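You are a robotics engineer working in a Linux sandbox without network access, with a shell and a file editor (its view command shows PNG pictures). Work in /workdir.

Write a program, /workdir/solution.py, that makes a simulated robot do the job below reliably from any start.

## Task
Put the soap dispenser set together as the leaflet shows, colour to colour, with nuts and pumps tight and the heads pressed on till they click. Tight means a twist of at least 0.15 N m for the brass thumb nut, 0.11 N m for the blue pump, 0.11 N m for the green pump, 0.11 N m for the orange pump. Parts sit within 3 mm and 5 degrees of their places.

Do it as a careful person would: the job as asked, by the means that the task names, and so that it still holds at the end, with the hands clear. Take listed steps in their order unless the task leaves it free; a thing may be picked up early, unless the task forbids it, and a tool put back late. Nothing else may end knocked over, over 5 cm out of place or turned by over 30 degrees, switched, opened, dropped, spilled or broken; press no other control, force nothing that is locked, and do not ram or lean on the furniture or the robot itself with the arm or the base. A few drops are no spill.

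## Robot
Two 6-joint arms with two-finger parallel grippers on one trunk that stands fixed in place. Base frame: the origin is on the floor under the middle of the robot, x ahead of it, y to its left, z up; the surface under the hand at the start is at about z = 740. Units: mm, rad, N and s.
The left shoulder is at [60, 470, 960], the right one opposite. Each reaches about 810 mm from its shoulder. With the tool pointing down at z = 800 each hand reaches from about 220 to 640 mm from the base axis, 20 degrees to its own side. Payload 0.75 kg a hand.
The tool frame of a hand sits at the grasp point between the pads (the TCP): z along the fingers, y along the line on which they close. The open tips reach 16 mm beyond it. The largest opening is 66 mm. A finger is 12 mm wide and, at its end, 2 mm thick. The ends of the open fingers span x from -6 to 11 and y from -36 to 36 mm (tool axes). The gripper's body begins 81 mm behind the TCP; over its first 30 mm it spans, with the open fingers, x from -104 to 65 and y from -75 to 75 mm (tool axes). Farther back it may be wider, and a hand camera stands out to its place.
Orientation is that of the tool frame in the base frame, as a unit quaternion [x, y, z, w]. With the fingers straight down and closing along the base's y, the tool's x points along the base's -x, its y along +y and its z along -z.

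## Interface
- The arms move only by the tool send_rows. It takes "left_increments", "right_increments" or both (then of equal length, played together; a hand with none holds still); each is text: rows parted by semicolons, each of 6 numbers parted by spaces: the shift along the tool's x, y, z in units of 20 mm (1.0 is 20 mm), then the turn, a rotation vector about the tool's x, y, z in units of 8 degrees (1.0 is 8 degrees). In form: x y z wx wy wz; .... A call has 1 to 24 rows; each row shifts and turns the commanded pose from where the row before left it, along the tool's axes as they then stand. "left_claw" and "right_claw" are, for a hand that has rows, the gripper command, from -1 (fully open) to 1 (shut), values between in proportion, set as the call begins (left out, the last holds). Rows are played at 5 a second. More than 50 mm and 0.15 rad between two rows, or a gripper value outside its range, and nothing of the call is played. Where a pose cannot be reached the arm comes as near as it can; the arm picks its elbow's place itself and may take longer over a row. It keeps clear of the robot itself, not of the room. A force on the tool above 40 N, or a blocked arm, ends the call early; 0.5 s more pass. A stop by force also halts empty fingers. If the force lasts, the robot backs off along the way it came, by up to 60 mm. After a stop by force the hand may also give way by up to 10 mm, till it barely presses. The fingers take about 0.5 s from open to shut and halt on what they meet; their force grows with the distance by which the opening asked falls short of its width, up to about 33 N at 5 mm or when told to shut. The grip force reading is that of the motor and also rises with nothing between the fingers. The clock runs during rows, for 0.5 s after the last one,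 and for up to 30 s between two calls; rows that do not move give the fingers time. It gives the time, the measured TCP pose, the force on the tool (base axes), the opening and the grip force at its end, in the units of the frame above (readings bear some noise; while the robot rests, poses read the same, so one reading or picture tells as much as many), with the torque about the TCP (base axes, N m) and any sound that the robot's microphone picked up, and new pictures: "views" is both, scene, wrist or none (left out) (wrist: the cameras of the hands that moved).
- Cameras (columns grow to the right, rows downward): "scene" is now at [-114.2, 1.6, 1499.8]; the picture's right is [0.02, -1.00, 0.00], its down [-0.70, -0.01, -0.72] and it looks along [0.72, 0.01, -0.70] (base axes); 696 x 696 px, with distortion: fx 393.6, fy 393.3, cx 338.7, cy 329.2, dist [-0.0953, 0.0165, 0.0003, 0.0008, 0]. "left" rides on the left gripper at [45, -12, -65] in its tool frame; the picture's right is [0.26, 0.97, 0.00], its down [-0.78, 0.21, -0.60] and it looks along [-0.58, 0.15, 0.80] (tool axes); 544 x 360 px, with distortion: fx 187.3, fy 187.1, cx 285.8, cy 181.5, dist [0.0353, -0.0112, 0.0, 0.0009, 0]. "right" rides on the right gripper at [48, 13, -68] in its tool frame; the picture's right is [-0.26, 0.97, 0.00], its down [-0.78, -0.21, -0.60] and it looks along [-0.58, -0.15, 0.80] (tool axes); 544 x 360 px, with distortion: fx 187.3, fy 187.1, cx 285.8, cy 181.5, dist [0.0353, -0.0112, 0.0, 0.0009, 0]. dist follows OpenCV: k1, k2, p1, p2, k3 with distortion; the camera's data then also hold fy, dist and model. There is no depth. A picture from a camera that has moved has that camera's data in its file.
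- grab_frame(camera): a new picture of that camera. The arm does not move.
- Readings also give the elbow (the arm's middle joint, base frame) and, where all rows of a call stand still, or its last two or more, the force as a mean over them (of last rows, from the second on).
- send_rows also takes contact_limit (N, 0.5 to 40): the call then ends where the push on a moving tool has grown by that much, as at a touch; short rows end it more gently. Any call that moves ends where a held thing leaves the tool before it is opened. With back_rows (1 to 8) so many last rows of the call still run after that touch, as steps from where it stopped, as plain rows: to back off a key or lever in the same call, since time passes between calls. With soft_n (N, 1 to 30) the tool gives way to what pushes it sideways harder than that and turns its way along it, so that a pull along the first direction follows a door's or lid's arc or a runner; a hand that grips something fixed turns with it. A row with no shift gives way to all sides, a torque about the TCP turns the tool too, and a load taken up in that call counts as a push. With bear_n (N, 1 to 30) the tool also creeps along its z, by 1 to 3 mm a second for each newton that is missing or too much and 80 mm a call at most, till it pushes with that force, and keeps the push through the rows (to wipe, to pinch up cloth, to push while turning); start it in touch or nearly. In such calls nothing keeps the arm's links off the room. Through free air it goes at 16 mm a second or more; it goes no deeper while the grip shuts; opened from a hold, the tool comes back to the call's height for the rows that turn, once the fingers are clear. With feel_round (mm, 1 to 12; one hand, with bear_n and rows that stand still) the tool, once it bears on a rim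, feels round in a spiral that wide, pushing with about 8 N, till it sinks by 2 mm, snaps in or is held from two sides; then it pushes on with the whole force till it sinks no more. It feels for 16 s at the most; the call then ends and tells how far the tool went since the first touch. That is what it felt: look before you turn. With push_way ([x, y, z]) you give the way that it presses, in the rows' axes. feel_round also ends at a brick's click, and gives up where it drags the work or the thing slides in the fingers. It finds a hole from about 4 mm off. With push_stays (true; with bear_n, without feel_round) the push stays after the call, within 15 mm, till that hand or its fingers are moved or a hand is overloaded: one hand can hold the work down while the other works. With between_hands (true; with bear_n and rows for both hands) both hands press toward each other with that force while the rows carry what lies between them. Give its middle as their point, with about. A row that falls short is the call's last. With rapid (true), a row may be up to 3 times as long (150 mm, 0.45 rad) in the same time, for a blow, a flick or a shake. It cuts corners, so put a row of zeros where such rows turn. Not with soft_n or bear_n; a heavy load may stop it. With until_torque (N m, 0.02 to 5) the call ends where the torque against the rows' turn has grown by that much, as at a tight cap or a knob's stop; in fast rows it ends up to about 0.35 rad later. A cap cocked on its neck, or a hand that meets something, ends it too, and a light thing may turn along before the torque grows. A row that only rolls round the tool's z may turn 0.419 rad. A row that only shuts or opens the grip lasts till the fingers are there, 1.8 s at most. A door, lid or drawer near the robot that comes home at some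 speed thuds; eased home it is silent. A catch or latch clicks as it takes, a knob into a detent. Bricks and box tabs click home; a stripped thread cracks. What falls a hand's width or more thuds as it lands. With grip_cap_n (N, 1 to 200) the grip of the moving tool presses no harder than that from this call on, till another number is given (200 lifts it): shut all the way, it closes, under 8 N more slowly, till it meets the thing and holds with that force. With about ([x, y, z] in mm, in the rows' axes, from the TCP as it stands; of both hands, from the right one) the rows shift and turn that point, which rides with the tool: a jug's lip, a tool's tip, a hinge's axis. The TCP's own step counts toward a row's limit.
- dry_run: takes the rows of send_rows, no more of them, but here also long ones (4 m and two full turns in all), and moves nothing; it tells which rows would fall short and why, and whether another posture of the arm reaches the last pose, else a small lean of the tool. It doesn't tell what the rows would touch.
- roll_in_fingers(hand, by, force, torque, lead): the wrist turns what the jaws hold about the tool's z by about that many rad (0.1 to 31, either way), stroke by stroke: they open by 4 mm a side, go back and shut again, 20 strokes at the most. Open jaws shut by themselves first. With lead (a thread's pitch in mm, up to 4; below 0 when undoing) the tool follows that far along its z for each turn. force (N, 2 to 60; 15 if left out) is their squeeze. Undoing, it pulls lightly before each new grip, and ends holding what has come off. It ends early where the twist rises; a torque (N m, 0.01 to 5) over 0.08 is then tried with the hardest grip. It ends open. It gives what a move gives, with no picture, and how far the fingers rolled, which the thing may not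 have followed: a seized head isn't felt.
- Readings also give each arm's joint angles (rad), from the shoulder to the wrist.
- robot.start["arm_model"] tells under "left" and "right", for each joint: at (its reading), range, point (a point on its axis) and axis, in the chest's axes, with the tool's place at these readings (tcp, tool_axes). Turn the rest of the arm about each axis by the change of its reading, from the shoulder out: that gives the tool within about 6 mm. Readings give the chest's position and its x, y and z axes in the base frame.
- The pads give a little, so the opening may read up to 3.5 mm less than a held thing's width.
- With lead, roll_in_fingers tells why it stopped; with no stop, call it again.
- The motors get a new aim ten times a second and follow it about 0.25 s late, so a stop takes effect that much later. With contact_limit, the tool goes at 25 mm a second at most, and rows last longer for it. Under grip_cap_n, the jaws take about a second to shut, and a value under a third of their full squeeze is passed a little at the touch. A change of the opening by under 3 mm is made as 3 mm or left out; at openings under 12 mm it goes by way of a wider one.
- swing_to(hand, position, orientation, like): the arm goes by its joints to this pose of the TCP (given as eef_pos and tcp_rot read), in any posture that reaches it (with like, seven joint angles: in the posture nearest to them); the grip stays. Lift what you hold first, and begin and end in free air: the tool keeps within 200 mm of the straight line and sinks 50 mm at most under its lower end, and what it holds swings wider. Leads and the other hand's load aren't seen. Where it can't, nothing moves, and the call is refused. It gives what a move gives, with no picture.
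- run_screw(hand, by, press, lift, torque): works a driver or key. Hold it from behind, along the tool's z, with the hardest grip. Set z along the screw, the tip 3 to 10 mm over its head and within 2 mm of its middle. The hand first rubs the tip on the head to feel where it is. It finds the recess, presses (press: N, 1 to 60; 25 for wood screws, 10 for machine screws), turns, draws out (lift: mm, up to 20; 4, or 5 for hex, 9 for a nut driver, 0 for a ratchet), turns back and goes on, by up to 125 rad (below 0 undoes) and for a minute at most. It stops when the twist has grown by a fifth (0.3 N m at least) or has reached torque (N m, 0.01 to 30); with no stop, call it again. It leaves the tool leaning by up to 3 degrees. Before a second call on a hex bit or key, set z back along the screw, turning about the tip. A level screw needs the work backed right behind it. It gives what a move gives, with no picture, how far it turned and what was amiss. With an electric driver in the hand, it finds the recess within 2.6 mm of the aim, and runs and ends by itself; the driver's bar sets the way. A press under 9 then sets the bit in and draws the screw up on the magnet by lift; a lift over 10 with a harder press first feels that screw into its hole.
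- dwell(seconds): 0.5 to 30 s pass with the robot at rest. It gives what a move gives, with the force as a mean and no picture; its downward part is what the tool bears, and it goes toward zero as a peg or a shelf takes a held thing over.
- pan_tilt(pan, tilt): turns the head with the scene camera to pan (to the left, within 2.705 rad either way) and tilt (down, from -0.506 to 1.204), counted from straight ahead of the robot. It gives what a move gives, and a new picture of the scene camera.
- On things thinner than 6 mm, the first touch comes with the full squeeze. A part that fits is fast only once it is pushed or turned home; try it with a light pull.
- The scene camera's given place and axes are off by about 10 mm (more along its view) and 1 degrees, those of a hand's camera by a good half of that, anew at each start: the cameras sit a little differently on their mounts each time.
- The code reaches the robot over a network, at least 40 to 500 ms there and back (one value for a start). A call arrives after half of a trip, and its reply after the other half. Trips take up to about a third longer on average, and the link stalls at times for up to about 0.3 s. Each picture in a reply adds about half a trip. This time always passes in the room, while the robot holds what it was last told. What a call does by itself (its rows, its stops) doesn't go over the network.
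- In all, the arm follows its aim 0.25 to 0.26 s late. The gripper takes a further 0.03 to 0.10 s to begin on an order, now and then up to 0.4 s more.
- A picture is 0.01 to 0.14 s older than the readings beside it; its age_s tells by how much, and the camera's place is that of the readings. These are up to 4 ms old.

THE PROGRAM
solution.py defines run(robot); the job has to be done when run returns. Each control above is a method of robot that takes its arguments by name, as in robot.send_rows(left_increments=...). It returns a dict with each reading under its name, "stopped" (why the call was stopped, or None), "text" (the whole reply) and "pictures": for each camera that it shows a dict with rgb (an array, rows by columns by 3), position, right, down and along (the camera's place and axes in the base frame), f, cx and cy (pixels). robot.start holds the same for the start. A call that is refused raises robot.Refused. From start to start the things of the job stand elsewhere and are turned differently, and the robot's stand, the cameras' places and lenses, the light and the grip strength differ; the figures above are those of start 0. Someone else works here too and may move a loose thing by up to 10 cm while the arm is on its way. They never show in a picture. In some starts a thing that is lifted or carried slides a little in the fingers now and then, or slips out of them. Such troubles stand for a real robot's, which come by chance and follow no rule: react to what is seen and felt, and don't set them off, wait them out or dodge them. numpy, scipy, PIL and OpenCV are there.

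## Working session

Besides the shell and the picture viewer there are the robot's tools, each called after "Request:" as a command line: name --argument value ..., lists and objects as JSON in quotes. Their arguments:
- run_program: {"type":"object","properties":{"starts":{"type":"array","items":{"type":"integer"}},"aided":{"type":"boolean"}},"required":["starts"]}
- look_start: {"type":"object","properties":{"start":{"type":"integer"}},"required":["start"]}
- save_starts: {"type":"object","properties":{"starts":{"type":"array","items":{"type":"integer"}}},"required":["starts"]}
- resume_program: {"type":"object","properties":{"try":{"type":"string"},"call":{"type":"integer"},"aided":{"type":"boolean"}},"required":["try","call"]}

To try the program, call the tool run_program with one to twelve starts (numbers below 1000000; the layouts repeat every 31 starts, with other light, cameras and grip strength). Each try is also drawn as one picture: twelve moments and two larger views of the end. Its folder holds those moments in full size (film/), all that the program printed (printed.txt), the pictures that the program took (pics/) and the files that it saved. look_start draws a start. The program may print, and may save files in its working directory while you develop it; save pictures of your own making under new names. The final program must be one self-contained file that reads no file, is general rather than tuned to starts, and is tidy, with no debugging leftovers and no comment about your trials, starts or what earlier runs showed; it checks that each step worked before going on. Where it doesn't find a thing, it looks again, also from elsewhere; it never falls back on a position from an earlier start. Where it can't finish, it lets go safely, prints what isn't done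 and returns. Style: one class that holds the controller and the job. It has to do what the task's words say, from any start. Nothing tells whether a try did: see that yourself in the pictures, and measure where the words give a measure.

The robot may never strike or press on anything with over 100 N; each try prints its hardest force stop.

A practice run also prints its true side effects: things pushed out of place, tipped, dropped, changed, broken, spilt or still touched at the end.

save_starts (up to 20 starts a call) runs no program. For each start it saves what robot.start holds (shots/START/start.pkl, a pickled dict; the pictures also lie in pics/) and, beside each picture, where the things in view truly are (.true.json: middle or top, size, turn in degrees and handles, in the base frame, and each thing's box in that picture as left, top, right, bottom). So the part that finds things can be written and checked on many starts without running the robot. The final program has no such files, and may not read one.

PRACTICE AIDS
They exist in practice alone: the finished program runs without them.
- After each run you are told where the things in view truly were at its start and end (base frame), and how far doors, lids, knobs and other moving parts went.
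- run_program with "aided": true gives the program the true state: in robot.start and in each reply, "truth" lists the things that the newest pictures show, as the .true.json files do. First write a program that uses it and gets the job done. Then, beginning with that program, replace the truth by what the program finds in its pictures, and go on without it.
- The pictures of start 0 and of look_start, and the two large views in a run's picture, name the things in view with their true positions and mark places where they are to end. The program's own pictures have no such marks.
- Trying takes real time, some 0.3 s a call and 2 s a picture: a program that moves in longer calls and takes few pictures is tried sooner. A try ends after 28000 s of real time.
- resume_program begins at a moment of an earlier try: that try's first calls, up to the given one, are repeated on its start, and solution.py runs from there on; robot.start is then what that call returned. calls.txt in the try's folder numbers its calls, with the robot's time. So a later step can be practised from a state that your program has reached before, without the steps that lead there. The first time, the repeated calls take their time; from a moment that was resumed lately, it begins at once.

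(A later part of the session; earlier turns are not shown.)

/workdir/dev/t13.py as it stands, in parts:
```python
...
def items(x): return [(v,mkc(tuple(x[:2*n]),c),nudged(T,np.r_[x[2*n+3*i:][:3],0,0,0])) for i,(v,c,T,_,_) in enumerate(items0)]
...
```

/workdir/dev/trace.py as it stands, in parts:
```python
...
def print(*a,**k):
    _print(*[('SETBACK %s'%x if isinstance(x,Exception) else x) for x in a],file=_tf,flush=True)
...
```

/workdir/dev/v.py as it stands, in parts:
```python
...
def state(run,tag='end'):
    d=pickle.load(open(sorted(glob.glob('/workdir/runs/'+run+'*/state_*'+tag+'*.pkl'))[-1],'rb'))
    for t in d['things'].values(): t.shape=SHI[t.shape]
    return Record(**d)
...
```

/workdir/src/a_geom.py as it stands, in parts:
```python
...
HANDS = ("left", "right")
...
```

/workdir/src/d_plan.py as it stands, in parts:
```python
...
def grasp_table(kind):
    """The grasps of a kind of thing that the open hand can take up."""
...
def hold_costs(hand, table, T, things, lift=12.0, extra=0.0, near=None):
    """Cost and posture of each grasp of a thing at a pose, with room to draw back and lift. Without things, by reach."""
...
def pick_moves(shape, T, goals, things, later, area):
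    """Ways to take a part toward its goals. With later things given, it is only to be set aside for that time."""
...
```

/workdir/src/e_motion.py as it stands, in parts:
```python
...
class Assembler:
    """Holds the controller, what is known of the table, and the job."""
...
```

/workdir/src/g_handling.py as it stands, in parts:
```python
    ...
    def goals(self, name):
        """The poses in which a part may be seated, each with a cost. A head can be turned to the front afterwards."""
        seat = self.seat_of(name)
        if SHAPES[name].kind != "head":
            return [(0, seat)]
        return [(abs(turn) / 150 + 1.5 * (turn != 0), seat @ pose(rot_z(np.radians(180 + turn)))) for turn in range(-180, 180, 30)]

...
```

```bash
cd /workdir && cat > dev/w.sh <<'E'
#!/bin/bash
# w.sh RUN_START t0 t1 [width]
awk -v a=$2 -v b=$3 '/^ *[0-9]+ /{t=$1} t>=a && t<=b' /workdir/runs/$1*/trace.txt | cut -c1-${4:-140}
E
chmod +x dev/w.sh; dev/w.sh 054_start72 1330 1520; echo ======; dev/w.sh 054_start73 1760 1820;  echo ======; dev/w.sh 054_start74 1900 1992
```

```text
1354   found green pump [ 5.1 -2.5 -2.2] l89/88
1354 REACH_FOR green pump left c12 w12 tilt14 e1.62
1372  refit green pump 0.84/-0.1 d [ 0.5 -1.2 -0.5] err [ 5.6 -3.7 -2.7] l89/88
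1375  refit green pump 0.87/-0.1 d [-0.2 -0.   1.3] err [ 5.3 -3.7 -1.6] l88/88
1375  refit stand 0.67/0.9 d [ 2.1  1.1 -1.3] err [ 6.4 -4.6 -0.8] l0/0
1375  refit rest 0.49/-0.3 d [ 1.7 -0.4  0.9] err [6.2 2.3 0.6] l0/0
1379 grip 0.71/0.0 gap 10.5 d [-0.6  0.3 -0.1] [-0.  1. -0.] err [ 5.7 -3.5 -1.4] l88/89
1384 grip 0.69/0.2 gap 10.5 d [-0.2 -0.1  0.5] [0. 0. 0.] err [ 5.5 -3.6 -2. ] l87/88
1384 LAY_DOWN left c7 w12 tilt5 e2.23
1391  grip 0.77/-0.0 gap 10.5 d [ 0.2  0.  -0.8] [ 0.  0. -0.] err [ 7.9 -3.1 -1.1] l88/89
1399  SEARCH green pump
1415   found green pump [ 7.9 -2.5 -0.4] l90/88
1415 REACH_FOR green pump left c3 w30 tilt42 e1.63
1420  refit green pump 0.91/-0.2 d [ 0.8  0.7 -2.4] err [ 8.7 -1.8 -2.9] l89/88
1422  refit green pump 0.92/-0.2 d [ 0.  -0.2  0.5] err [ 8.7 -2.  -2.4] l89/88
1427 grip 0.75/-0.1 gap 28.5 d [ 0.4  0.2 -1.5] [ 0.  1. -0.] err [ 9.  -2.8 -0.4] l90/88
1431 grip 0.72/-0.4 gap 28.5 d [-0.1 -0.2 -0.5] [-0. -2.  0.] err [ 9.  -3.8 -1.7] l88/88
1431 SEAT green pump left c2 w30 tilt47 e1.41
1436  grip 0.41/-0.4 gap 28.5 d [-0.2 -0.2 -0.1] [ 1. -4. -1.] err [ 5.7 -6.5 -1. ] l4/2
1436  refit stand 0.36/0.2 d [-0.2  0.8  0.6] err [ 6.2 -3.6 -0.3] l0/0
1436  refit green bottle 0.00/0.0 d [0. 0. 0.] err [ 5.3 -2.3 -0. ] l0/0
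1436  PEEK left green bottle
1441   grip 0.38/-0.7 gap 28.5 d [ 0.1  0.  -0.2] [-0. -1.  0.] err [ 5.5 -5.4 -0.7] l5/2
1444  refit stand 0.56/0.4 d [-1.7 -0.3 -1.3] err [ 4.4 -4.1 -1.5] l0/0
1444  refit green bottle 0.64/0.1 d [ 0.1 -0.9  0.4] err [ 3.7 -3.8 -0.9] l0/0
1446  grip 0.46/-1.3 gap 28.5 d [ 0.2 -0.  -0.9] [-0. -2.  1.] err [ 6.7 -6.8 -0.4] l2/3
1446  refit stand 0.56/0.4 d [ 0.2 -0.2 -0.3] err [ 4.7 -4.3 -1.8] l0/0
1446  refit green bottle 0.63/0.1 d [ 0.2 -0.1 -0.2] err [ 4.1 -4.  -1.3] l0/0
1452  peck [  2.9  -2.9 108.3]
1457  peck [-1.3  0.5 90.4]
1460  grip 0.55/0.3 gap 28.5 d [ 0.9  0.5 -0.5] [-3. 26. -2.] err [ 2.7 -2.5  0.2] l22/18
1460  refit stand 0.35/-0.7 d [0. 0. 0.] err [ 2.7 -4.3 -2.8] l0/1
1460  refit green bottle 0.46/0.2 d [ 2.  -0.6 -2.5] err [ 4.4 -4.5 -4.8] l0/3
1469  peck [ 3.8 -6.8 31.8]
1473  peck [ 2.3 -5.7 29.1]
1477  peck [ 3.5 -6.1 28.4]
1482  peck [ 3.4 -5.3 27.6]
1484  grip 0.50/0.8 gap 25.2 d [ -4.6   0.3 -12.9] [-3. 14. -0.] err [ 4.5 -5.  -1.5] l12/15
1484  refit stand 0.40/0.4 d [-0.5  0.3  1. ] err [ 3.1 -3.1 -0.8] l0/0
1484  refit green bottle 0.35/-0.5 d [0. 0. 0.] err [ 4.8 -3.3 -2.8] l0/1
1490  peck [ 2.2 -5.1 30.9]
1495  peck [ 4.  -6.4 29.9]
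1499  peck [ 3.  -4.  29.2]
1503  peck [ 3.6 -5.6 27.8]
1505  grip 0.56/0.9 gap 22.5 d [ -0.8   0.5 -14.3] [-3. 17. -1.] err [ 1.2 -2.4 -1.8] l16/13
1505  refit stand 0.40/0.1 d [-1.4 -1.4  0.7] err [ 3.8 -4.3 -1.1] l0/1
1505  refit green bottle 0.30/0.1 d [0. 0. 0.] err [ 4.5 -3.5 -3.1] l0/0
SETBACK the left arm can't follow its way
1505 RECOVER
SETBACK the left arm stopped: stopped in row 5 (left hand): the force on the tool passed its limit at 40 N (the readings are from after the 
1513 RECOVER
SETBACK the left arm stopped: stopped in row 6 (left hand): the force on the tool passed its limit at 40 N (the readings are from after the 
1517 RECOVER
SETBACK the green pump can't be brought to its place
1519 RECOVER
SETBACK the green pump can't be brought to its place
======
1763  turn -0/-46 0.15 gap 29.6/21 [-0.9  0.4 86. ] yaw 123.0 tilt 1 stand [501.0, -55.0] -96.0 78.0
1765  LEAVE left blue pump
1769   refit stand 0.54/0.6 d [-0.1 -0.3 -0.2] err [ 1.9  0.7 -2.5] l0/0
1769   refit blue pump 0.86/0.0 d [0.6 0.9 0.8] err [ 1.8  0.9 -2. ] l0/1
1769 DONE blue pump [-0.9  0.4 86. ] yaw 124.0 tilt 1 stand [501.0, -55.0] -96.0 bottle 79.0 real 2333
1769 REACH_FOR green pump right c16 w4 tilt47 e1.76
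1781  refit green pump 0.93/0.1 d [-0.4  1.5 -0.2] err [ 1.4  2.5 -0.5] l90/89
1783  refit green pump 0.94/0.2 d [ 0.2  1.8 -0.6] err [ 1.7  4.3 -1.7] l89/89
1783  refit peg board 0.69/-1.0 d [-0.4  0.  -0.2] err [ 1.4  1.  -0.4] l0/0
1783  refit pump holder 0.77/0.9 d [ 4.1  6.3 -0.6] err [ 4.9  7.5 -1.2] l0/0
1787 grip 0.65/0.9 gap 3.0 d [ 0.1 -0.6 -0.4] [-0.  1. -1.] err [ 3.   5.  -1.8] l90/89
1791 grip 0.91/0.4 gap 3.0 d [5.1 1.1 4.4] [-1. 33.  3.] err [ 1.9  1.3 -0.9] l122/124
SETBACK the green pump can't be brought to its place
1791 RECOVER
SETBACK the green pump can't be brought to its place
1797 RECOVER
SETBACK the green pump can't be brought to its place
1800 RECOVER
SETBACK the green pump can't be brought to its place
1802 RECOVER
SETBACK the green pump can't be brought to its place
1805 RECOVER
SETBACK the green pump can't be brought to its place
1808 RECOVER
SETBACK the green pump can't be brought to its place
1811 RECOVER
SETBACK the green pump can't be brought to its place
1816 LAY_DOWN right c16 w4 tilt47 e1.76
1818  grip 0.91/0.4 gap 3.0 d [ 0.2 -0.  -0. ] [ 0. -0.  0.] err [ 2.3  0.8 -1.5] l122/123
SETBACK the right arm stopped: stopped in row 22 (right hand): the force on the tool passed its limit at 46 N (the readings are from after t
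======
1900  turn -10/-46 0.15 gap 29.3/18 [-1.5  1.  87. ] yaw 28.0 tilt 1 stand [471.0, 99.0] -89.0 86.0
1902  LEAVE left orange pump
1906   refit stand 0.55/0.3 d [ 0.4  0.1 -0.3] err [-4.5 -5.8 -0.8] l0/0
1906   refit orange pump 0.85/-0.0 d [ 2.5 -1.5 -1.1] err [-3.9 -5.4 -2.2] l1/0
1906 DONE orange pump [-0.5 -0.  86. ] yaw 29.0 tilt 0 stand [471.0, 99.0] -89.0 bottle 87.0 real 2506
1906 REACH_FOR blue head right c7 w26 tilt0 e1.14
1918  refit blue head 0.83/-0.3 d [ 0.1 -0.8 -0.3] err [-7.4 -4.8  1.8] l0/0
1920  refit blue head 0.88/-0.3 d [ 0.1  0.3 -0.7] err [-7.3 -4.7  1.1] l0/0
1920  refit pump holder 0.46/-0.0 d [-0.5 -0.  -0. ] err [-7.7 -4.   0. ] l0/0
1924 grip 0.81/0.2 gap 24.3 d [-0.4 -0.1  0.6] [-0. -0.  1.] err [-7.  -4.3 -0.5] l1/0
1927 grip 0.85/0.2 gap 24.3 d [-0.2 -0.2  0.3] [-1.  1. -0.] err [-7.3 -5.2 -0.3] l1/0
1927 LAY_DOWN right c6 w26 tilt28 e1.09
1937  grip 0.83/0.3 gap 24.3 d [-0.3  0.   0.2] [ 0. -0. -0.] err [-4.4 -4.1 -2.2] l28/29
1945  SEARCH blue head
1983   found blue head [-4.2 -3.7 -0.4] l90/90
1983 MAKE_WAY blue head
SETBACK the blue head can't be got at
1983 RECOVER
1991 MAKE_WAY blue head
SETBACK the blue head can't be got at
1991 RECOVER
```

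```bash
cd /workdir && cat dev/v.py; sed -n 60,80p src/b_shapes.py; ls runs/054_start74/ | tail -22; cat dev/t25.py
```

```text
exec(open('/workdir/dev/off.py').read())
SHI={**SHAPES,'leaflet':LEAFLET,'rest':REST}
def state(run,tag='end'):
    d=pickle.load(open(sorted(glob.glob('/workdir/runs/'+run+'*/state_*'+tag+'*.pkl'))[-1],'rb'))
    for t in d['things'].values(): t.shape=SHI[t.shape]
    return Record(**d)
def logs(run):
    Lg=load(run); thaw([e['view'] for e in Lg]); return Lg
def pic(e,scale=1.0,crop=False):
    v=e['view']; tag='%.0f %s %s %.2f'%(e['time'],e['tag'],e['shape'],e['share'])
    return draw(v,SHI[e['shape']],e['T'],size=crop,pad=30,tag=tag) if crop else overlay(v,[(SHI[e['shape']],e['T'])],scale,tag)
if __name__=='__main__' and len(sys.argv)>2 and sys.argv[0].endswith('v.py'):
    # v.py RUN 'python filter on e' [crop px] [max]
    Lg=[e for e in logs(sys.argv[1]) if eval(sys.argv[2],dict(e=e,t=e['time'],**e))]; crop=int(sys.argv[3]) if len(sys.argv)>3 else 0
    Lg=Lg[-int(sys.argv[4]) if len(sys.argv)>4 else -6:]; grid([pic(e,1.0,crop) for e in Lg],min(len(Lg),1200//crop if crop else 2))
SHAPES = {"stand": STAND, "neck bar": BAR, "peg board": PEG_BOARD, "pump holder": HOLDER,
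          **{f"{colour} bottle": BOTTLES[colour] for colour in COLOURS}, "left nut": NUT, "right nut": NUT,
          **{f"{colour} pump": PUMPS[colour] for colour in COLOURS},
          **{f"{colour} head": HEADS[colour] for colour in COLOURS}}
SEATS = {"neck bar": (0, POST_TOP), "left nut": (POSTS[0], 119.5), "right nut": (POSTS[1], 119.5),
         **{f"{colour} {kind}": (WELLS[colour], z) for colour in COLOURS
            for kind, z in (("bottle", WELL_FLOOR), ("pump", 120.0), ("head", 150.5))}}
RESTING = {"bar": [pose()],
           "bottle": [pose(), pose(rot_y(np.pi / 2), (0, 0, 23.3))],
           "nut": [pose(), pose(rot_x(np.pi), (0, 0, 17)), pose(rot_y(np.pi / 2), (0, 0, 12))],
           "pump": [pose(rot_y(1.54), (0, 0, 14.8)), pose(rot_y(1.33), (0, 0, 14.6))],
           "head": [pose(), pose(rot_x(np.pi), (0, 0, 23)), pose(rot_y(0.5), (0, 0, 3.9))]
           + [pose(rot_y(0.29) @ rot_x(side * np.pi / 2), (0, 0, 13)) for side in (1, -1)]}

PAD = np.array([3.0, 0.0, 10.0])
OPEN = 66.0
MOUNTS = {"left": to_pose([47.8, -12.2, -67.4, -0.544, -0.419, 1.263]),
          "right": to_pose([47.8, 12.7, -68.7, -0.448, -0.583, 1.760])}


@lru_cache(maxsize=None)
state_00372.1_fit_neck_bar.pkl
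state_00409.4_fit_left_nut.pkl
state_00702.7_fit_right_nut.pkl
state_00954.7_recover.pkl
state_01118.1_fit_blue_pump.pkl
state_01205.5_recover.pkl
state_01252.6_recover.pkl
state_01436.4_fit_green_pump.pkl
state_01682.3_fit_orange_pump.pkl
state_01906.2_fit_blue_head.pkl
state_01983.3_recover.pkl
state_01991.0_recover.pkl
state_01997.4_recover.pkl
state_02003.5_recover.pkl
state_02009.5_recover.pkl
state_02015.6_recover.pkl
state_02021.6_recover.pkl
state_02033.7_rest_arms_.pkl
state_02036.5_put_back_pump_holder.pkl
state_02077.0_rest_arms_.pkl
state_02079.8_end.pkl
trace.txt
exec(open('/workdir/dev/w.py').read())
import time
class Fake(Assembler):
    def __init__(s,th):
        s.things=th; s.arms={h:Record(held=None) for h in HANDS}; s.fitted=[]; s.failed=[]; s.dragged={}; s.lost=set()
        s.homes={n:t.T for n,t in th.items()}; s.area=ConvexHull([apply(t.T,t.shape.middle)[:2] for t in s.obstacles('leaflet')]).equations
    def drag(s,name,m):
        f=s.things[name]; mo=m.goal@inverse(f.T); r=[k for k in ORDER if rides_on(f,s.things[k])]
        print('  drag',name,(m.goal-f.T)[:2,3].round(),np.degrees(heading(mo)).round(),m.hand,'c%.0f'%m.cost,r)
        for k in r+[name]: s.things[k].T=mo@s.things[k].T
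    def set_aside(s,name,later):
        m=s.best_pick(name,later); print('  aside',name,m and '%s c%.0f w%d'%(m.hand,m.cost,m.width))
        if m is None: s.make_way(name); return s.set_aside(name,later)
        s.things[name].T=shifted(s.things[name].T,(0,3000,0))
for n in map(int,sys.argv[1:]):
    t0=time.time(); x=Fake(getworld(n)); print(n)
    try:
        for name in ORDER[4:]: x.keep_in_reach(name)
        for k in ORDER: x.things[k].T=x.seat_of(k)
        x.fitted=list(ORDER)
        for k in x.dragged: x.put_back(k)
    except Setback as e: print(' ',e)
    print('  t %.0f'%(time.time()-t0))
```

```bash
cd /workdir && cat dev/top.py | head -30; cat > dev/t33.py <<'E'
exec(open('/workdir/dev/v.py').read().split("if __name__")[0])
import time
s=state('054_start74','01983.3_recover'); name='blue head'; th=s.things[name]
things=[t for n,t in s.things.items() if n!=name]
print(th.T.round(2)); print({n:t.T[:2,3].round() for n,t in s.things.items()})
tab=grasp_table('head')
for h in HANDS:
    c,q=hold_costs(h,tab,th.T,things); ok=np.isfinite(c); print(h,ok.sum(),np.unique(tab.widths[ok]),np.sort(c)[:5].round(1))
    c,q=hold_costs(h,tab,th.T,[]); ok=np.isfinite(c); print(' free',h,ok.sum(),np.unique(tab.widths[ok]),np.sort(c)[:5].round(1))
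x=Assembler.__new__(Assembler); vars(x).update(vars(s)); x.failed=[]
t=time.time(); mv=pick_moves(th.shape,th.T,x.goals(name),things,None,s.area); print(len(mv),time.time()-t)
E
python dev/t33.py; ls runs/054_start74/pics | tail -3; grep -n ' 19[34][0-9]\.' runs/054_start74/calls.txt | head -20 | cut -c1-150
```

```text
def topview(th,scale=0.55,tag='',marks=()):
    W,H=int(1400*scale),int(680*scale); im=np.full((H,W,3),235,'uint8')
    P=lambda p:np.c_[(700-p[:,1])*scale,(840-p[:,0])*scale]
    col={'blue':(220,90,20),'green':(30,160,30),'orange':(0,110,255),'brass':(0,170,200),'wood':(110,160,200),'metal':(150,150,150),'dark':(60,60,60),'white':(255,255,255),None:(90,90,90)}
    ps=[(apply(t.T,p.corners),p.colour) for t in th.values() for p in t.shape.pieces]
    for c,k in sorted(ps,key=lambda e:e[0][:,2].max()):
        h=cv2.convexHull((P(c)*16).astype(np.int32))
        if c[:,2].min()>835 and np.ptp(c[:,:2],axis=0).max()>150: cv2.polylines(im,[h],True,(0,0,0),1,cv2.LINE_AA,4)
        else: cv2.fillConvexPoly(im,h,col[k],cv2.LINE_AA,4); cv2.polylines(im,[h],True,(90,90,90),1,cv2.LINE_AA,4) if k=='white' else 0
    for n in marks: cv2.circle(im,tuple(P(apply(th[n].T,th[n].shape.middle)[None])[0].astype(int).tolist()),int(30*scale),(255,0,255),1,cv2.LINE_AA)
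    cv2.putText(im,tag,(W-40,45),0,.6,(0,0,255),2); cv2.rectangle(im,(0,0),(W-1,H-1),(0,0,0)); return im
[[ -0.18  -0.06  -0.98 356.2 ]
 [ -0.94  -0.28   0.19 108.61]
 [ -0.28   0.96  -0.   752.84]
 [  0.     0.     0.     1.  ]]
{'stand': array([467.,  93.]), 'leaflet': array([703., 139.]), 'neck bar': array([466.,  92.]), 'peg board': array([ 308., -159.]), 'pump holder': array([ 454., -241.]), 'blue bottle': array([465., 180.]), 'green bottle': array([467.,  92.]), 'orange bottle': array([466.,   9.]), 'left nut': array([464., 237.]), 'right nut': array([468., -51.]), 'blue pump': array([465., 178.]), 'green pump': array([464.,  93.]), 'orange pump': array([467.,   8.]), 'blue head': array([356., 109.]), 'green head': array([ 282., -307.]), 'orange head': array([ 299., -357.]), 'rest': array([278., 121.])}
left 2 [48] [3.  3.3 inf inf inf]
 free left 10 [16 48] [1.9 1.9 2.  2.  3. ]
right 0 [] [inf inf inf inf inf]
 free right 0 [] [inf inf inf inf inf]
0 4.008995056152344
993_left.png
996_left.json
996_left.png
1010:1010 1931.4 s swing_to
1011:1011 1933.3 s swing_to
1012:1012 1935.1 s swing_to
1013:1013 1936.4 s swing_to
1014:1014 1937.2 s send_rows
1015:1015 1939.8 s send_rows
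1016:1016 1940.9 s send_rows
1017:1017 1942.1 s send_rows
1018:1018 1943.7 s send_rows
1019:1019 1944.9 s send_rows
1020:1020 1946.1 s send_rows
1021:1021 1948.0 s swing_to
1022:1022 1949.7 s swing_to
```

```bash
cd /workdir && for f in runs/04[7-9]*/trace.txt runs/05*/trace.txt; do awk -v f=$f '/LAY_DOWN/{l=$0; n=0} /grip/&&l{g=$NF} /(found|refit) .* (head|nut)/&&l{ n++; if(n==1) print substr(f,6,12), l, g, "=>", $2,$3,$4,$NF; l=""} /(found|refit) .* (pump|bottle)/&&l{l=""}' $f; done | cut -c1-140; grep -h 'REACH_FOR.*head' runs/05[24]*/trace.txt | awk '{print $7}' | sort | uniq -c
```

```text
047_start2/t  742  LAY_DOWN left c8 w24 tilt56 e1.20 l3/2 => refit right nut l0/0
047_start2/t  858  LAY_DOWN left c6 w26 tilt22 e1.97 l0/3 => refit orange head l0/0
047_start2/t 1118  LAY_DOWN left c7 w24 tilt1 e1.93 l0/0 => refit right nut l0/0
047_start3/t  232 LAY_DOWN left c8 w24 tilt32 e1.75 l0/2 => refit right nut l0/0
047_start3/t  577 LAY_DOWN left c8 w42 tilt34 e1.59 l1/0 => refit right nut l0/0
047_start3/t  606 LAY_DOWN left c7 w42 tilt30 e1.54 l0/0 => refit right nut l0/0
047_start3/t  629 LAY_DOWN left c8 w42 tilt29 e1.54 l1/1 => refit right nut l1/0
047_start3/t  651 LAY_DOWN left c7 w42 tilt29 e1.54 l1/1 => refit right nut l1/0
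047_start3/t  676 LAY_DOWN left c7 w42 tilt29 e1.53 l1/1 => refit right nut l1/0
047_start3/t  702 LAY_DOWN left c7 w42 tilt36 e1.62 l1/0 => refit right nut l1/0
047_start3/t  725 LAY_DOWN left c7 w42 tilt36 e1.62 l1/0 => refit right nut l1/0
047_start3/t  748 LAY_DOWN left c8 w42 tilt36 e1.62 l1/0 => refit right nut l1/0
047_start3/t  771 LAY_DOWN left c8 w42 tilt36 e1.62 l0/0 => refit right nut l1/0
047_start3/t  793 LAY_DOWN left c8 w42 tilt36 e1.62 l1/0 => refit right nut l1/0
047_start4/t  364 LAY_DOWN left c8 w26 tilt37 e1.14 l0/1 => refit orange head l0/0
047_start7/t 1267 LAY_DOWN left c9 w24 tilt46 e1.12 l2/2 => refit right nut l0/0
047_start7/t 1306 LAY_DOWN left c8 w24 tilt44 e1.12 l2/1 => refit right nut l0/0
047_start7/t 1345 LAY_DOWN left c8 w24 tilt46 e1.12 l0/1 => refit right nut l0/0
047_start7/t 1384 LAY_DOWN left c8 w24 tilt45 e1.14 l1/0 => refit right nut l0/0
047_start7/t 1424 LAY_DOWN left c8 w24 tilt46 e1.12 l1/1 => refit right nut l0/0
048_start35/  315 LAY_DOWN left c8 w26 tilt38 e1.16 l0/2 => refit orange head l0/0
049_start32/  356 LAY_DOWN left c6 w26 tilt41 e1.48 l0/2 => refit blue head l0/0
049_start33/ 2786  LAY_DOWN left c6 w26 tilt32 e1.30 l1/2 => refit orange head l0/29
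049_start34/  241 LAY_DOWN left c9 w24 tilt33 e1.75 l0/3 => refit right nut l0/0
049_start37/ 2481 LAY_DOWN right c7 w26 tilt57 e2.33 l1/1 => refit blue head l0/29
049_start38/  805 LAY_DOWN left c8 w24 tilt5 e1.91 l0/1 => refit right nut l0/0
049_start38/ 1162  LAY_DOWN right c8 w26 tilt10 e1.17 l1/2 => refit blue head l0/0
050_start32/  994 LAY_DOWN left c6 w26 tilt52 e1.24 l2/2 => refit green head l0/0
050_start6/t  710 LAY_DOWN left c7 w24 tilt49 e1.12 l0/108 => refit left nut l0/90
051_start32/  703 LAY_DOWN right c8 w26 tilt30 e1.39 l28/30 => found green head l29/29
051_start33/  579 LAY_DOWN left c8 w26 tilt40 e1.49 l27/30 => found orange head l29/29
051_start37/  937 LAY_DOWN right c6 w26 tilt2 e2.18 l28/28 => found blue head l29/29
051_start38/  568 LAY_DOWN right c7 w26 tilt40 e1.09 l29/31 => found blue head l29/29
051_start6/t  514 LAY_DOWN right c6 w26 tilt27 e1.78 l29/28 => found orange head l29/29
051_start9/t  606 LAY_DOWN right c7 w26 tilt18 e1.98 l29/28 => found orange head l29/29
052_start62/ 1759 LAY_DOWN right c6 w26 tilt2 e1.77 l29/29 => found blue head l29/29
052_start65/  250 LAY_DOWN left c9 w24 tilt32 e1.75 l0/2 => found right nut l0/0
052_start65/ 1767 LAY_DOWN right c6 w26 tilt27 e1.59 l29/27 => found blue head l29/29
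052_start65/ 1910 LAY_DOWN right c8 w26 tilt28 e1.61 l29/28 => found green head l29/29
052_start66/  322 LAY_DOWN left c7 w26 tilt16 e1.09 l28/29 => found orange head l29/29
052_start70/  404 LAY_DOWN left c8 w24 tilt32 e1.38 l0/2 => found right nut l0/0
054_start68/ 1648 LAY_DOWN right c6 w26 tilt2 e1.92 l29/31 => found blue head l29/29
054_start71/ 1645 LAY_DOWN right c6 w26 tilt36 e1.06 l29/30 => found blue head l29/29
054_start73/ 1085 LAY_DOWN left c8 w24 tilt7 e1.54 l0/2 => found right nut l0/0
054_start74/ 1927 LAY_DOWN right c6 w26 tilt28 e1.09 l28/29 => found blue head l90/90
054_start75/  262 LAY_DOWN left c8 w24 tilt22 e1.37 l0/2 => found right nut l0/0
054_start75/ 2213 LAY_DOWN right c7 w26 tilt31 e1.12 l29/31 => found blue head l29/29
054_start75/ 2379 LAY_DOWN right c7 w26 tilt28 e1.09 l29/29 => found green head l29/29
054_start76/ 1893 LAY_DOWN right c6 w26 tilt51 e1.06 l29/30 => found blue head l29/29
     96 w26
```

```bash
cd /workdir && grep -n ' 14[3-6][0-9]\.' runs/054_start72/calls.txt | cut -c1-100; ls runs/054_start72/pics | wc -l; ls runs/054_start72/pics | sort -n | tail -30 | tr '\n' ' '
```

```text
702:702 1430.4 s send_rows
703:703 1431.2 s send_rows
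704:704 1432.4 s swing_to
705:705 1434.7 s swing_to
706:706 1435.7 s swing_to
707:707 1436.5 s send_rows
708:708 1440.0 s send_rows
709:709 1440.8 s send_rows
710:710 1444.0 s send_rows
711:711 1445.5 s send_rows
712:712 1446.3 s send_rows
713:713 1452.1 s send_rows
714:714 1457.0 s send_rows
715:715 1459.7 s send_rows
716:716 1460.5 s send_rows
717:717 1467.9 s send_rows
718:718 1469.0 s send_rows
386
760_left.json 760_left.png 764_left.json 764_left.png 766_left.json 766_left.png 770_left.json 770_left.png 772_left.json 772_left.png 775_left.json 775_left.png 780_left.json 780_left.png 787_left.json 787_left.png 793_left.json 793_left.png 836_left.json 836_left.png 846_left.json 846_left.png 848_left.json 848_left.png 851_left.json 851_left.png 853_left.json 853_left.png 855_left.json 855_left.png 
```

```bash
cd /workdir && ls runs/054_start72/pics | grep png | sort -n | awk -F_ '$1>695 && $1<800' | tr '\n' ' '; python - <<'E'
import cv2,numpy as np,glob
fs=[f for f in sorted(glob.glob('/workdir/runs/054_start72/pics/*.png'),key=lambda f:int(f.split('/')[-1].split('_')[0])) if 700<int(f.split('/')[-1].split('_')[0])<745][:6]
ims=[cv2.putText(cv2.imread(f),f.split('/')[-1],(5,20),0,.6,(0,255,255),2) for f in fs]
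cv2.imwrite('/workdir/v/m.png',np.vstack([np.hstack(ims[i:i+2]) for i in (0,2,4)]))
E
```

```text
699_left.png 701_left.png 703_left.png 705_left.png 707_left.png 713_right.png 715_right.png 717_right.png 719_right.png 721_right.png 728_left.png 730_left.png 733_left.png 736_left.png 739_left.png 747_left.png 749_left.png 751_left.png 753_left.png 755_left.png 758_left.png 760_left.png 764_left.png 766_left.png 770_left.png 772_left.png 775_left.png 780_left.png 787_left.png 793_left.png 
```

View /workdir/v/m.png

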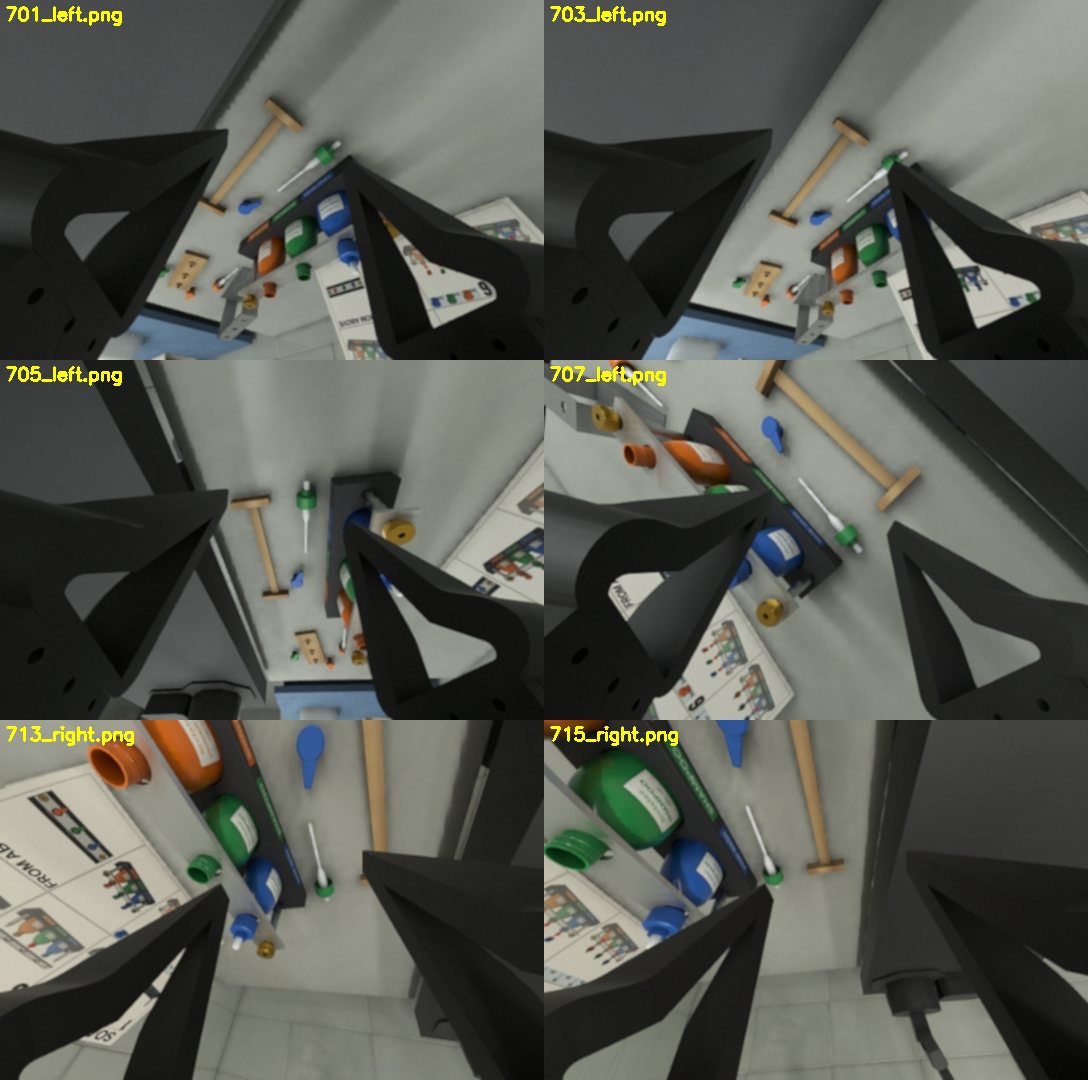

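```bash
cd /workdir && cat > dev/p.py <<'E'
import cv2,numpy as np,glob,sys
run,a,b=sys.argv[1],int(sys.argv[2]),int(sys.argv[3]); num=lambda f:int(f.split('/')[-1].split('_')[0])
fs=[f for f in sorted(glob.glob('/workdir/runs/%s*/pics/*.png'%run),key=num) if a<=num(f)<=b and 'scene' not in f][:6]
ims=[cv2.putText(cv2.imread(f),f.split('/')[-1],(5,20),0,.6,(0,255,255),2) for f in fs]; ims+=[0*ims[0]]*(len(ims)%2)
cv2.imwrite('/workdir/v/m.png',np.vstack([np.hstack(ims[i:i+2]) for i in range(0,len(ims),2)]))
E
python dev/p.py 054_start72 766 793
```

```text
(no output)
```

View /workdir/v/m.png

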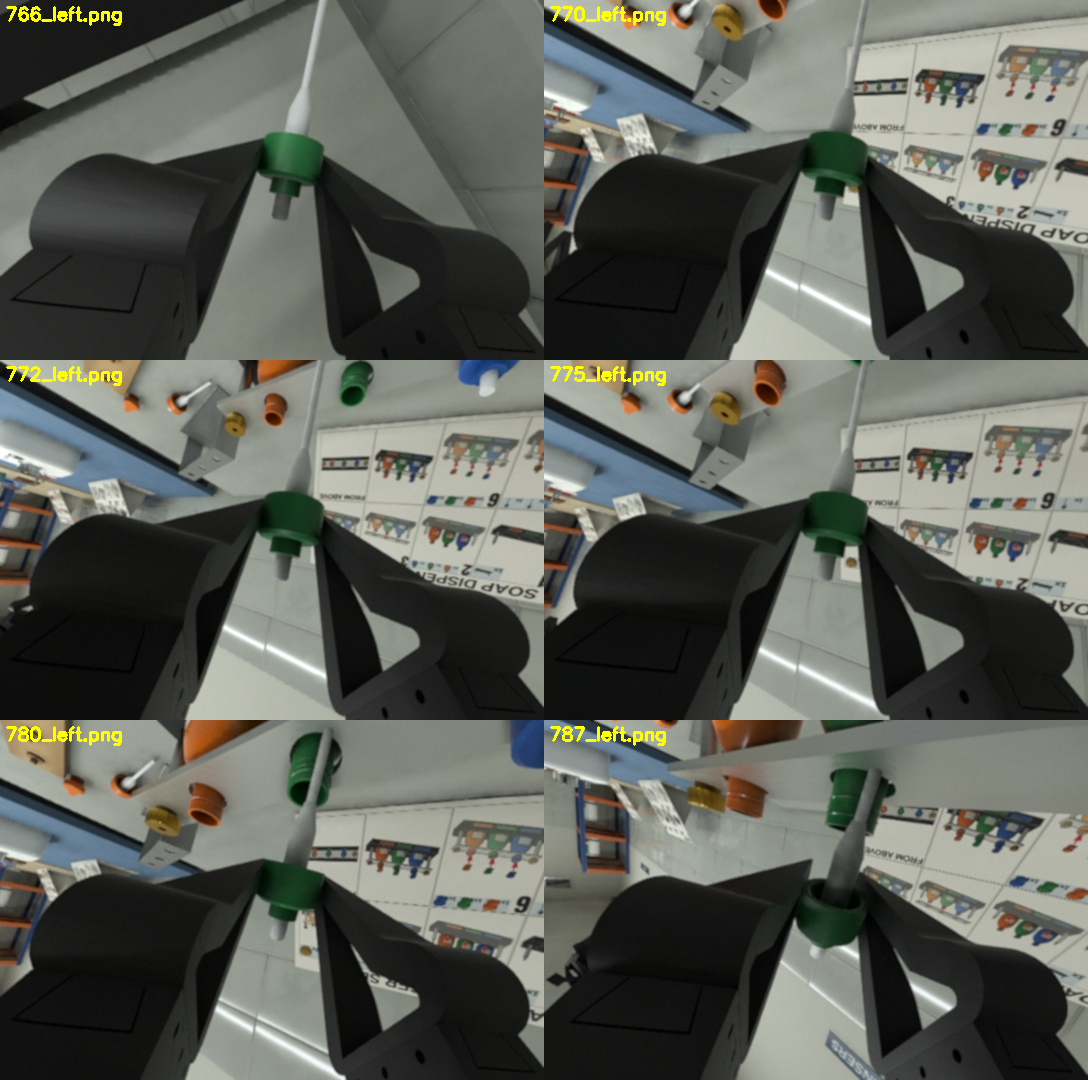

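```bash
cd /workdir && for f in runs/05[124]*/trace.txt; do awk -v f=$f '/SEAT .* pump/{l=substr(f,6,11)" "$3" "$5" "$6" "$8; p=""; k=""} /PEEK/&&l{k="PEEK"} /grip/&&l&&!p{g=$3" "$NF} /peck/&&l{ s=$0; sub(/.*peck/,"",s); gsub(/ +/," ",s); p=p s} /LEAVE|SETBACK/&&l{print l,k,g,p; l=""}' $f; done | cut -c1-170 | awk '{n=gsub(/\[/,"["); if(n>2 || /PEEK/) print; else ok++} END{print ok, "plain"}'
```

```text
051_start32 green right c2 tilt53 PEEK 0.48/-0.5 l0/1  [ 0.1 -0. 92.7] [ 0.6 -0.6 3.1]
051_start33 orange right c2 tilt54 PEEK 0.65/0.6 l1/0  [-1. 1.4 92.3] [-1.2 1.1 2.5]
051_start37 blue right c2 tilt49 PEEK 0.58/0.1 l0/1  [ 0.1 -0.2 92.5] [1.5 0.9 7.5] [1. 1.6 8.6] [ 1.5 -0.1 7.5] [-0.2 1.8 2. ]
051_start38 blue left c2 tilt52 PEEK 0.20/-0.4 l0/1  [-0.8 -0.1 91.5] [ 1. -1.5 9.5] [-1.6 0.9 0.6]
051_start6/ orange right c2 tilt49 PEEK 0.53/0.5 l0/0  [-0.2 -0.6 89. ] [-0.7 0.6 1. ]
051_start9/ orange right c2 tilt48 PEEK 0.47/0.3 l0/0  [-0.2 -0.4 91.5] [-0.3 -0.6 2.1]
052_start62 blue right c6 tilt63 PEEK 0.28/-0.1 l0/1  [ 1. -0.1 91.8] [-0.6 0.5 2. ]
052_start62 green right c2 tilt48 PEEK 0.46/-0.5 l0/1  [-0.2 -0.5 91.1] [ 1. -0.7 4.7]
052_start62 orange right c2 tilt47 PEEK 0.42/-0.5 l0/2  [-1.2 0.6 92.1] [ 0.9 -0.1 2.2]
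052_start63 blue left c2 tilt48 PEEK 0.28/0.1 l0/2  [-1.1 1. 92.6] [-1.2 0.9 2.3]
052_start64 blue left c2 tilt47 PEEK 0.31/0.5 l2/2  [-0.4 -1.2 93. ] [ 0.7 -0.1 2.6]
052_start64 green right c2 tilt35 PEEK 0.63/0.2 l1/1  [-0.5 0.6 97.3] [0.9 0.3 4. ]
052_start64 orange right c2 tilt48 PEEK 0.37/-0.6 l1/2  [-1.6 0.8 89.2] [0.3 0.6 2.1]
052_start65 blue left c2 tilt50 PEEK 0.30/0.5 l1/1  [-0.1 0.5 93.2] [ 1.2 -3.1 8.5] [-2.2 0.6 2.3]
052_start65 green right c2 tilt49 PEEK 0.52/-0.3 l1/2  [-1.1 0.7 92.2] [-0.1 -0.5 2.8]
052_start65 orange right c2 tilt48 PEEK 0.61/0.5 l0/0  [-0.6 0.7 92.5] [-0.6 0.3 2.2]
052_start66 blue left c3 tilt65 PEEK 0.56/-0.1 l0/2  [-0.3 1.1 91. ] [0.2 1. 1. ]
052_start66 green left c3 tilt65 PEEK 0.54/0.2 l1/2  [ 0.3 1.3 93.7] [ 1.5 -1.1 10.2] [-1. 1.8 2.8]
052_start66 orange right c3 tilt61 PEEK 0.55/0.3 l0/2  [-1.1 -0. 94. ] [-0.2 -0.6 3.5]
052_start67 blue left c2 tilt48 PEEK 0.32/0.5 l0/1  [-0.1 0.7 92.8] [-0.4 -0.3 2.7]
052_start67 orange right c2 tilt49 PEEK 0.63/0.6 l1/1  [ 0.6 -0.1 91.8] [0.1 0.4 1. ]
052_start69 blue left c2 tilt50 PEEK 0.32/0.7 l0/1  [-0.6 0.2 92.1] [ 1.9 -3.2 9.3] [ 1. -2.5 8.9] [-1. -1.7 0.6]
052_start69 green right c2 tilt49 PEEK 0.59/0.3 l0/0  [-1.5 0.7 91.1] [-0.7 0.5 3.2]
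052_start69 orange right c2 tilt47 PEEK 0.55/0.4 l0/1  [-1. 0.7 91.4] [ 0. -0.1 2.5]
052_start70 blue right c2 tilt48 PEEK 0.50/0.2 l1/1  [-0.5 -0.3 92.7] [-1.2 0.6 4.4]
052_start70 green right c2 tilt47 PEEK 0.51/-0.3 l0/1  [-0.6 1. 92.2] [-0.2 -0.3 2.3]
052_start70 orange right c2 tilt48 PEEK 0.64/0.5 l0/1  [-1.8 -0.2 91.7] [-0.5 0.7 3.4]
054_start68 blue right c2 tilt50 PEEK 0.47/-0.0 l0/1  [-0.3 -0.6 92.3] [ 0.3 -0.3 3. ]
054_start68 green right c2 tilt46 PEEK 0.56/-0.1 l1/1  [-0.3 0.5 92.1] [-0.6 0.4 2.2]
054_start68 orange right c2 tilt47 PEEK 0.64/0.6 l0/0  [-0.1 0.3 92.3] [1.3 3.1 9.7] [0.9 2.9 9.6] [0.8 1.8 9.8] [ 2.9 4.1 10. ] [0.3 2.7 9.5] [1.6 1.6 2.6]
054_start71 blue right c2 tilt53 PEEK 0.44/-0.1 l1/0  [-0.6 0.4 93.3] [-0.2 -0.2 3.6]
054_start71 green right c2 tilt47 PEEK 0.62/0.4 l0/0  [-0.7 0.1 91.7] [0.4 0.3 2.1]
054_start71 orange right c2 tilt49 PEEK 0.67/0.5 l0/1  [-0.9 -0.2 91.7] [0.9 1.8 8.7] [-1.8 0.6 1. ]
054_start72 blue right c6 tilt77 PEEK 0.65/-0.7 l1/0  [ 0.1 -0.3 90.3] [ 0.5 -0.1 3.1]
054_start72 green left c2 tilt47 PEEK 0.46/-1.3 l2/3  [ 2.9 -2.9 108.3] [-1.3 0.5 90.4] [ 3.8 -6.8 31.8] [ 2.3 -5.7 29.1] [ 3.5 -6.1 28.4] [ 3.4 -5.3 27.6] [ 2.2 -5.1 30.
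054_start73 blue right c2 tilt48 PEEK 0.38/-0.6 l1/1  [-0.6 -0.5 91.6] [ 0.2 -0. 1.8]
054_start74 blue left c4 tilt75 PEEK 0.46/0.7 l2/4  [ 2.2 -2.7 109.4] [-1.7 1.2 92.5]
054_start74 green left c2 tilt48 PEEK 0.48/0.1 l0/1  [ 0.2 1.3 89.6] [-0. 1. 2.]
054_start74 orange left c2 tilt48 PEEK 0.45/0.3 l0/0  [-0.4 -0.6 91.6] [-0.2 0.7 -0. ]
054_start75 blue left c2 tilt48 PEEK 0.31/0.2 l1/2  [-0.8 -0.4 91.6] [1.8 0.9 1.2]
054_start75 green left c2 tilt48 PEEK 0.58/-1.1 l1/3  [-0.2 -0.5 92.8] [ 2.1 -1.1 7. ] [-0.8 0.7 3.2]
054_start75 orange right c6 tilt89 PEEK 0.48/0.4 l0/2  [ -0. 0.8 107. ] [-1.5 -1. 91.2]
054_start75 orange right c2 tilt47 PEEK 0.61/0.5 l0/1  [ 0.1 0.2 93. ] [3. 1.2 8.5] [0.5 0.2 3.7]
054_start76 blue right c4 tilt70 PEEK 0.32/-0.5 l0/1  [ 0.7 -0.7 90.5] [ 1.7 0.5 12.4] [ 1.6 1.4 11.6] [ 1.7 0.3 11.7] [ 2.1 1.4 11.4] [-1. -1.9 12. ] [ 2.3 0.9 10.7] [-0
054_start76 green right c4 tilt70 PEEK 0.44/-0.1 l1/2  [ 0.9 2.3 109.7] [ -0.2 1.2 109. ] [ 2.2 -0. 108.9] [ 3.3 2.9 108.6] [ 1.3 1.8 108.9] [ 3. -2. 92.6] [ 1.1 -0.8 4.1
054_start76 orange right c1 tilt43 PEEK 0.44/-1.1 l1/1  [ 0.8 -1.5 92.4] [ 2.2 3.3 10.7] [0.1 0.3 2.6]
054_start77 blue left c2 tilt49 PEEK 0.42/0.7 l1/0  [-0.2 -0.1 91.2] [-0.1 0.7 1.9]
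054_start77 green right c2 tilt49 PEEK 0.50/-0.3 l0/1  [ 0.3 -0. 91.4] [-0.4 0.4 1.1]
054_start77 orange left c2 tilt48 PEEK 0.42/0.1 l0/0  [-0. -0.1 92. ] [ 1. -2. 9.2] [-1.4 1.3 2.4]
4 plain
```

```bash
cd /workdir && dev/w.sh 054_start73 300 560 | grep -v 'refit.*0.00/0.0' | cut -c1-120 | head -70; dev/w.sh 054_start77 640 745 | cut -c1-120 | head -40
```

```text
 302  grip 0.80/0.4 gap 20.7 d [ 0. -0. -0.] [ 0. -0.  0.] err [ 1.7 -2.2 -2.8] l1/1
 302  refit stand 0.15/-0.1 d [0. 0. 0.] err [ 1.1  0.8 -0.9] l0/0
 302  PEEK left stand
 305   grip 0.76/0.4 gap 20.7 d [ 0.1 -0.1 -0.1] [0. 0. 0.] err [ 2.3 -2.5 -1.9] l0/1
 306  refit stand 0.39/1.2 d [-0.5  3.7  0.3] err [ 0.6  4.5 -0.7] l0/0
 309  grip 0.82/0.4 gap 20.7 d [-0.1  0.   0.1] [-0. -0. -0.] err [ 1.8 -2.  -3. ] l0/2
 309  refit stand 0.46/0.5 d [-0.7 -1.3 -0.7] err [-0.1  3.2 -1.4] l0/0
 313  peck [ 4.3 -2.3 15.5]
 318  peck [ 2.7 -0.2 14.1]
 324  peck [ 2.7 -2.7 13.9]
 330  peck [ 5.4 -1.3 17.4]
 332  grip 0.78/0.1 gap 20.4 d [-0.7  0.1  0.5] [-2. -1. -1.] err [ 2.4 -2.5 -2.7] l1/1
 332  refit stand 0.41/0.0 d [-0.9  2.8  0.4] err [-1.   6.1 -1. ] l0/0
 336  peck [ 2.4 -3.7 19.3]
 342  peck [ 6.2 -3.4 18.7]
 346  peck [ 4.  -0.3 18.4]
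 351  peck [ 3.6 -4.2 18.8]
 353  grip 0.73/0.0 gap 19.6 d [ 0.3 -0.1  0.9] [-0.  0.  0.] err [ 6.  -7.2 -4.4] l1/8
 353  refit stand 0.15/-1.7 d [0. 0. 0.] err [-1.   6.1 -1. ] l0/0
 358  peck [ 6.5 -1.5 17.3]
 362  peck [ 3.1 -0.1 18.2]
 367  peck [ 6.1 -3.  16.6]
 372  peck [ 5.3  2.  17.7]
 374  grip 0.73/0.0 gap 19.2 d [-0.1 -0.  -0.4] [-0.  1.  1.] err [ 6.7 -7.8 -4.5] l1/10
 374  refit stand 0.17/-1.7 d [0. 0. 0.] err [-1.   6.1 -1. ] l0/0
 378  peck [ 1.5 -2.  18.6]
 384  peck [ 6.6 -1.4 17. ]
 388  peck [ 3.   4.2 18.5]
SETBACK the orange bottle doesn't go in
 390 RECOVER
 393  SEARCH stand
 415   found stand [ 1.4  0.5 -0.3] l0/0
 415 SEAT orange bottle left c6 w22 tilt59 e0.84
 422  grip 0.67/-0.1 gap 19.2 d [0.2 0.1 0.6] [-1. -2. -0.] err [ 6.7 -8.9 -4.2] l2/8
 422  refit stand 0.17/-0.3 d [0. 0. 0.] err [ 1.4  0.5 -0.3] l0/0
 422  PEEK left stand
 425   grip 0.63/-0.0 gap 19.2 d [0.1 0.  0. ] [-0.  0. -0.] err [ 7.5 -9.1 -3.8] l2/8
 427  refit stand 0.40/1.4 d [-0.3  6.  -0.3] err [ 1.1  6.4 -0.6] l0/0
 429  grip 0.70/-0.1 gap 19.2 d [-0.1 -0.   0.1] [-0.  0. -0.] err [ 6.8 -8.9 -4.7] l0/10
 429  refit stand 0.29/1.3 d [0. 0. 0.] err [ 1.1  6.4 -0.6] l0/0
 434  peck [ 4.1 -2.5 16.2]
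 439  peck [ 3.9 -1.9 16.5]
 444  peck [ 5.3 -3.3 15.9]
 449  peck [ 4.4 -1.5 16.1]
 450  grip 0.72/-0.1 gap 18.9 d [-0.2 -0.1 -0.1] [0. 0. 0.] err [ 7.  -9.5 -5.2] l1/11
 450  refit stand 0.46/0.8 d [-1.6  2.  -0.2] err [-0.5  8.4 -0.8] l0/0
 455  peck [ 5.2 -1.8 17. ]
 460  peck [ 6.4 -3.9 16.5]
 465  peck [ 5.6 -0.9 17.1]
 470  peck [ 2.8 -5.7 17.3]
 472  grip 0.72/-0.1 gap 18.9 d [-0.1  0.1 -0. ] [0. 0. 0.] err [ 6.8 -9.3 -4.3] l0/11
 472  refit stand 0.20/-1.6 d [0. 0. 0.] err [-0.5  8.4 -0.8] l0/0
 476  peck [ 6.3 -2.3 16.8]
 481  peck [ 1.1 -1.5 18.2]
 486  peck [ 5.9 -4.6 13.2]
 492  peck [ 4.6  0.1 14.2]
 495  grip 0.63/0.4 gap 18.9 d [-1.7  0.6 -1.9] [ 1. -1.  0.] err [ 7.2 -9.3 -5.2] l1/11
 495  refit stand 0.23/-1.5 d [0. 0. 0.] err [-0.5  8.4 -0.8] l0/0
 500  peck [ 0.7 -4.4 17.6]
 505  peck [ 7.6 -3.  15.6]
 510  peck [ 4.2  1.2 16.9]
SETBACK the orange bottle doesn't go in
 511 RECOVER
 515  SEARCH stand
 536   found stand [ 1.3  0.5 -0.1] l0/0
 536 LAY_DOWN left c7 w22 tilt57 e0.88
 544  grip 0.73/-0.4 gap 18.9 d [ 0.4 -2.1 -2.6] [-18.   8. -11.] err [ 0.8 -0.7 -5. ] l8/10
SETBACK the left arm can't follow its way
 544 RECOVER
 547 LAY_DOWN left c6 w22 tilt65 e1.02
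 641  refit stand 0.83/-0.1 d [ 1.8 -1.9 -0.8] err [ 7.2 -7.  -0.4] l0/0
 644  grip 0.87/-0.0 gap 41.4 d [ 4.2 -1.5  0.1] [ 1.  1. -1.] err [ 5.1 -3.   2.1] l2/0
 644  refit stand 0.83/-0.1 d [-0.  -0.1 -0. ] err [ 7.2 -7.1 -0.5] l0/0
 650  peck [ 2.4 -6.3 22.3]
 656  peck [ 1.5 -5.  21.8]
 662  peck [ 1.9 -6.3 21.2]
 667  peck [ 2.3 -1.5 19.4]
 670  grip 0.85/-0.1 gap 41.4 d [-0.7 -0.1 -2.3] [ 2.  3. -1.] err [ 4.9 -2.6  1.3] l3/2
 670  refit stand 0.83/-0.1 d [ 0. -0. -0.] err [ 7.2 -7.1 -0.5] l0/0
 676  peck [ 0.6 -5.  23.1]
 681  peck [ 3.4 -5.9 22.8]
 687  peck [ 1.1 -2.  20.7]
 692  peck [-0.  -7.4 22.2]
 695  grip 0.84/-0.5 gap 41.4 d [-0.5  0.2 -1.5] [ 1.  2. -0.] err [ 5.1 -2.3  1.4] l2/1
 695  refit stand 0.00/0.0 d [0. 0. 0.] err [ 7.2 -7.1 -0.5] l0/0
 702  peck [ 3.7 -4.4 23.4]
 708  peck [-0.9 -3.5 22.8]
 713  peck [ 1.8 -8.6 22.7]
 719  peck [ 1.2 -1.  20.6]
 722  grip 0.82/-0.6 gap 41.4 d [-0.7  0.3 -0.2] [-0.  2.  0.] err [ 4.7 -3.   0.6] l2/2
 722  refit stand 0.00/0.0 d [0. 0. 0.] err [ 7.2 -7.1 -0.5] l0/0
 727  peck [-2.6 -6.9 22.3]
 733  peck [ 3.2 -6.4 22.3]
 739  peck [-2.8  3.  18.3]
SETBACK the neck bar doesn't go in
 740 RECOVER
 743  SEARCH stand
```

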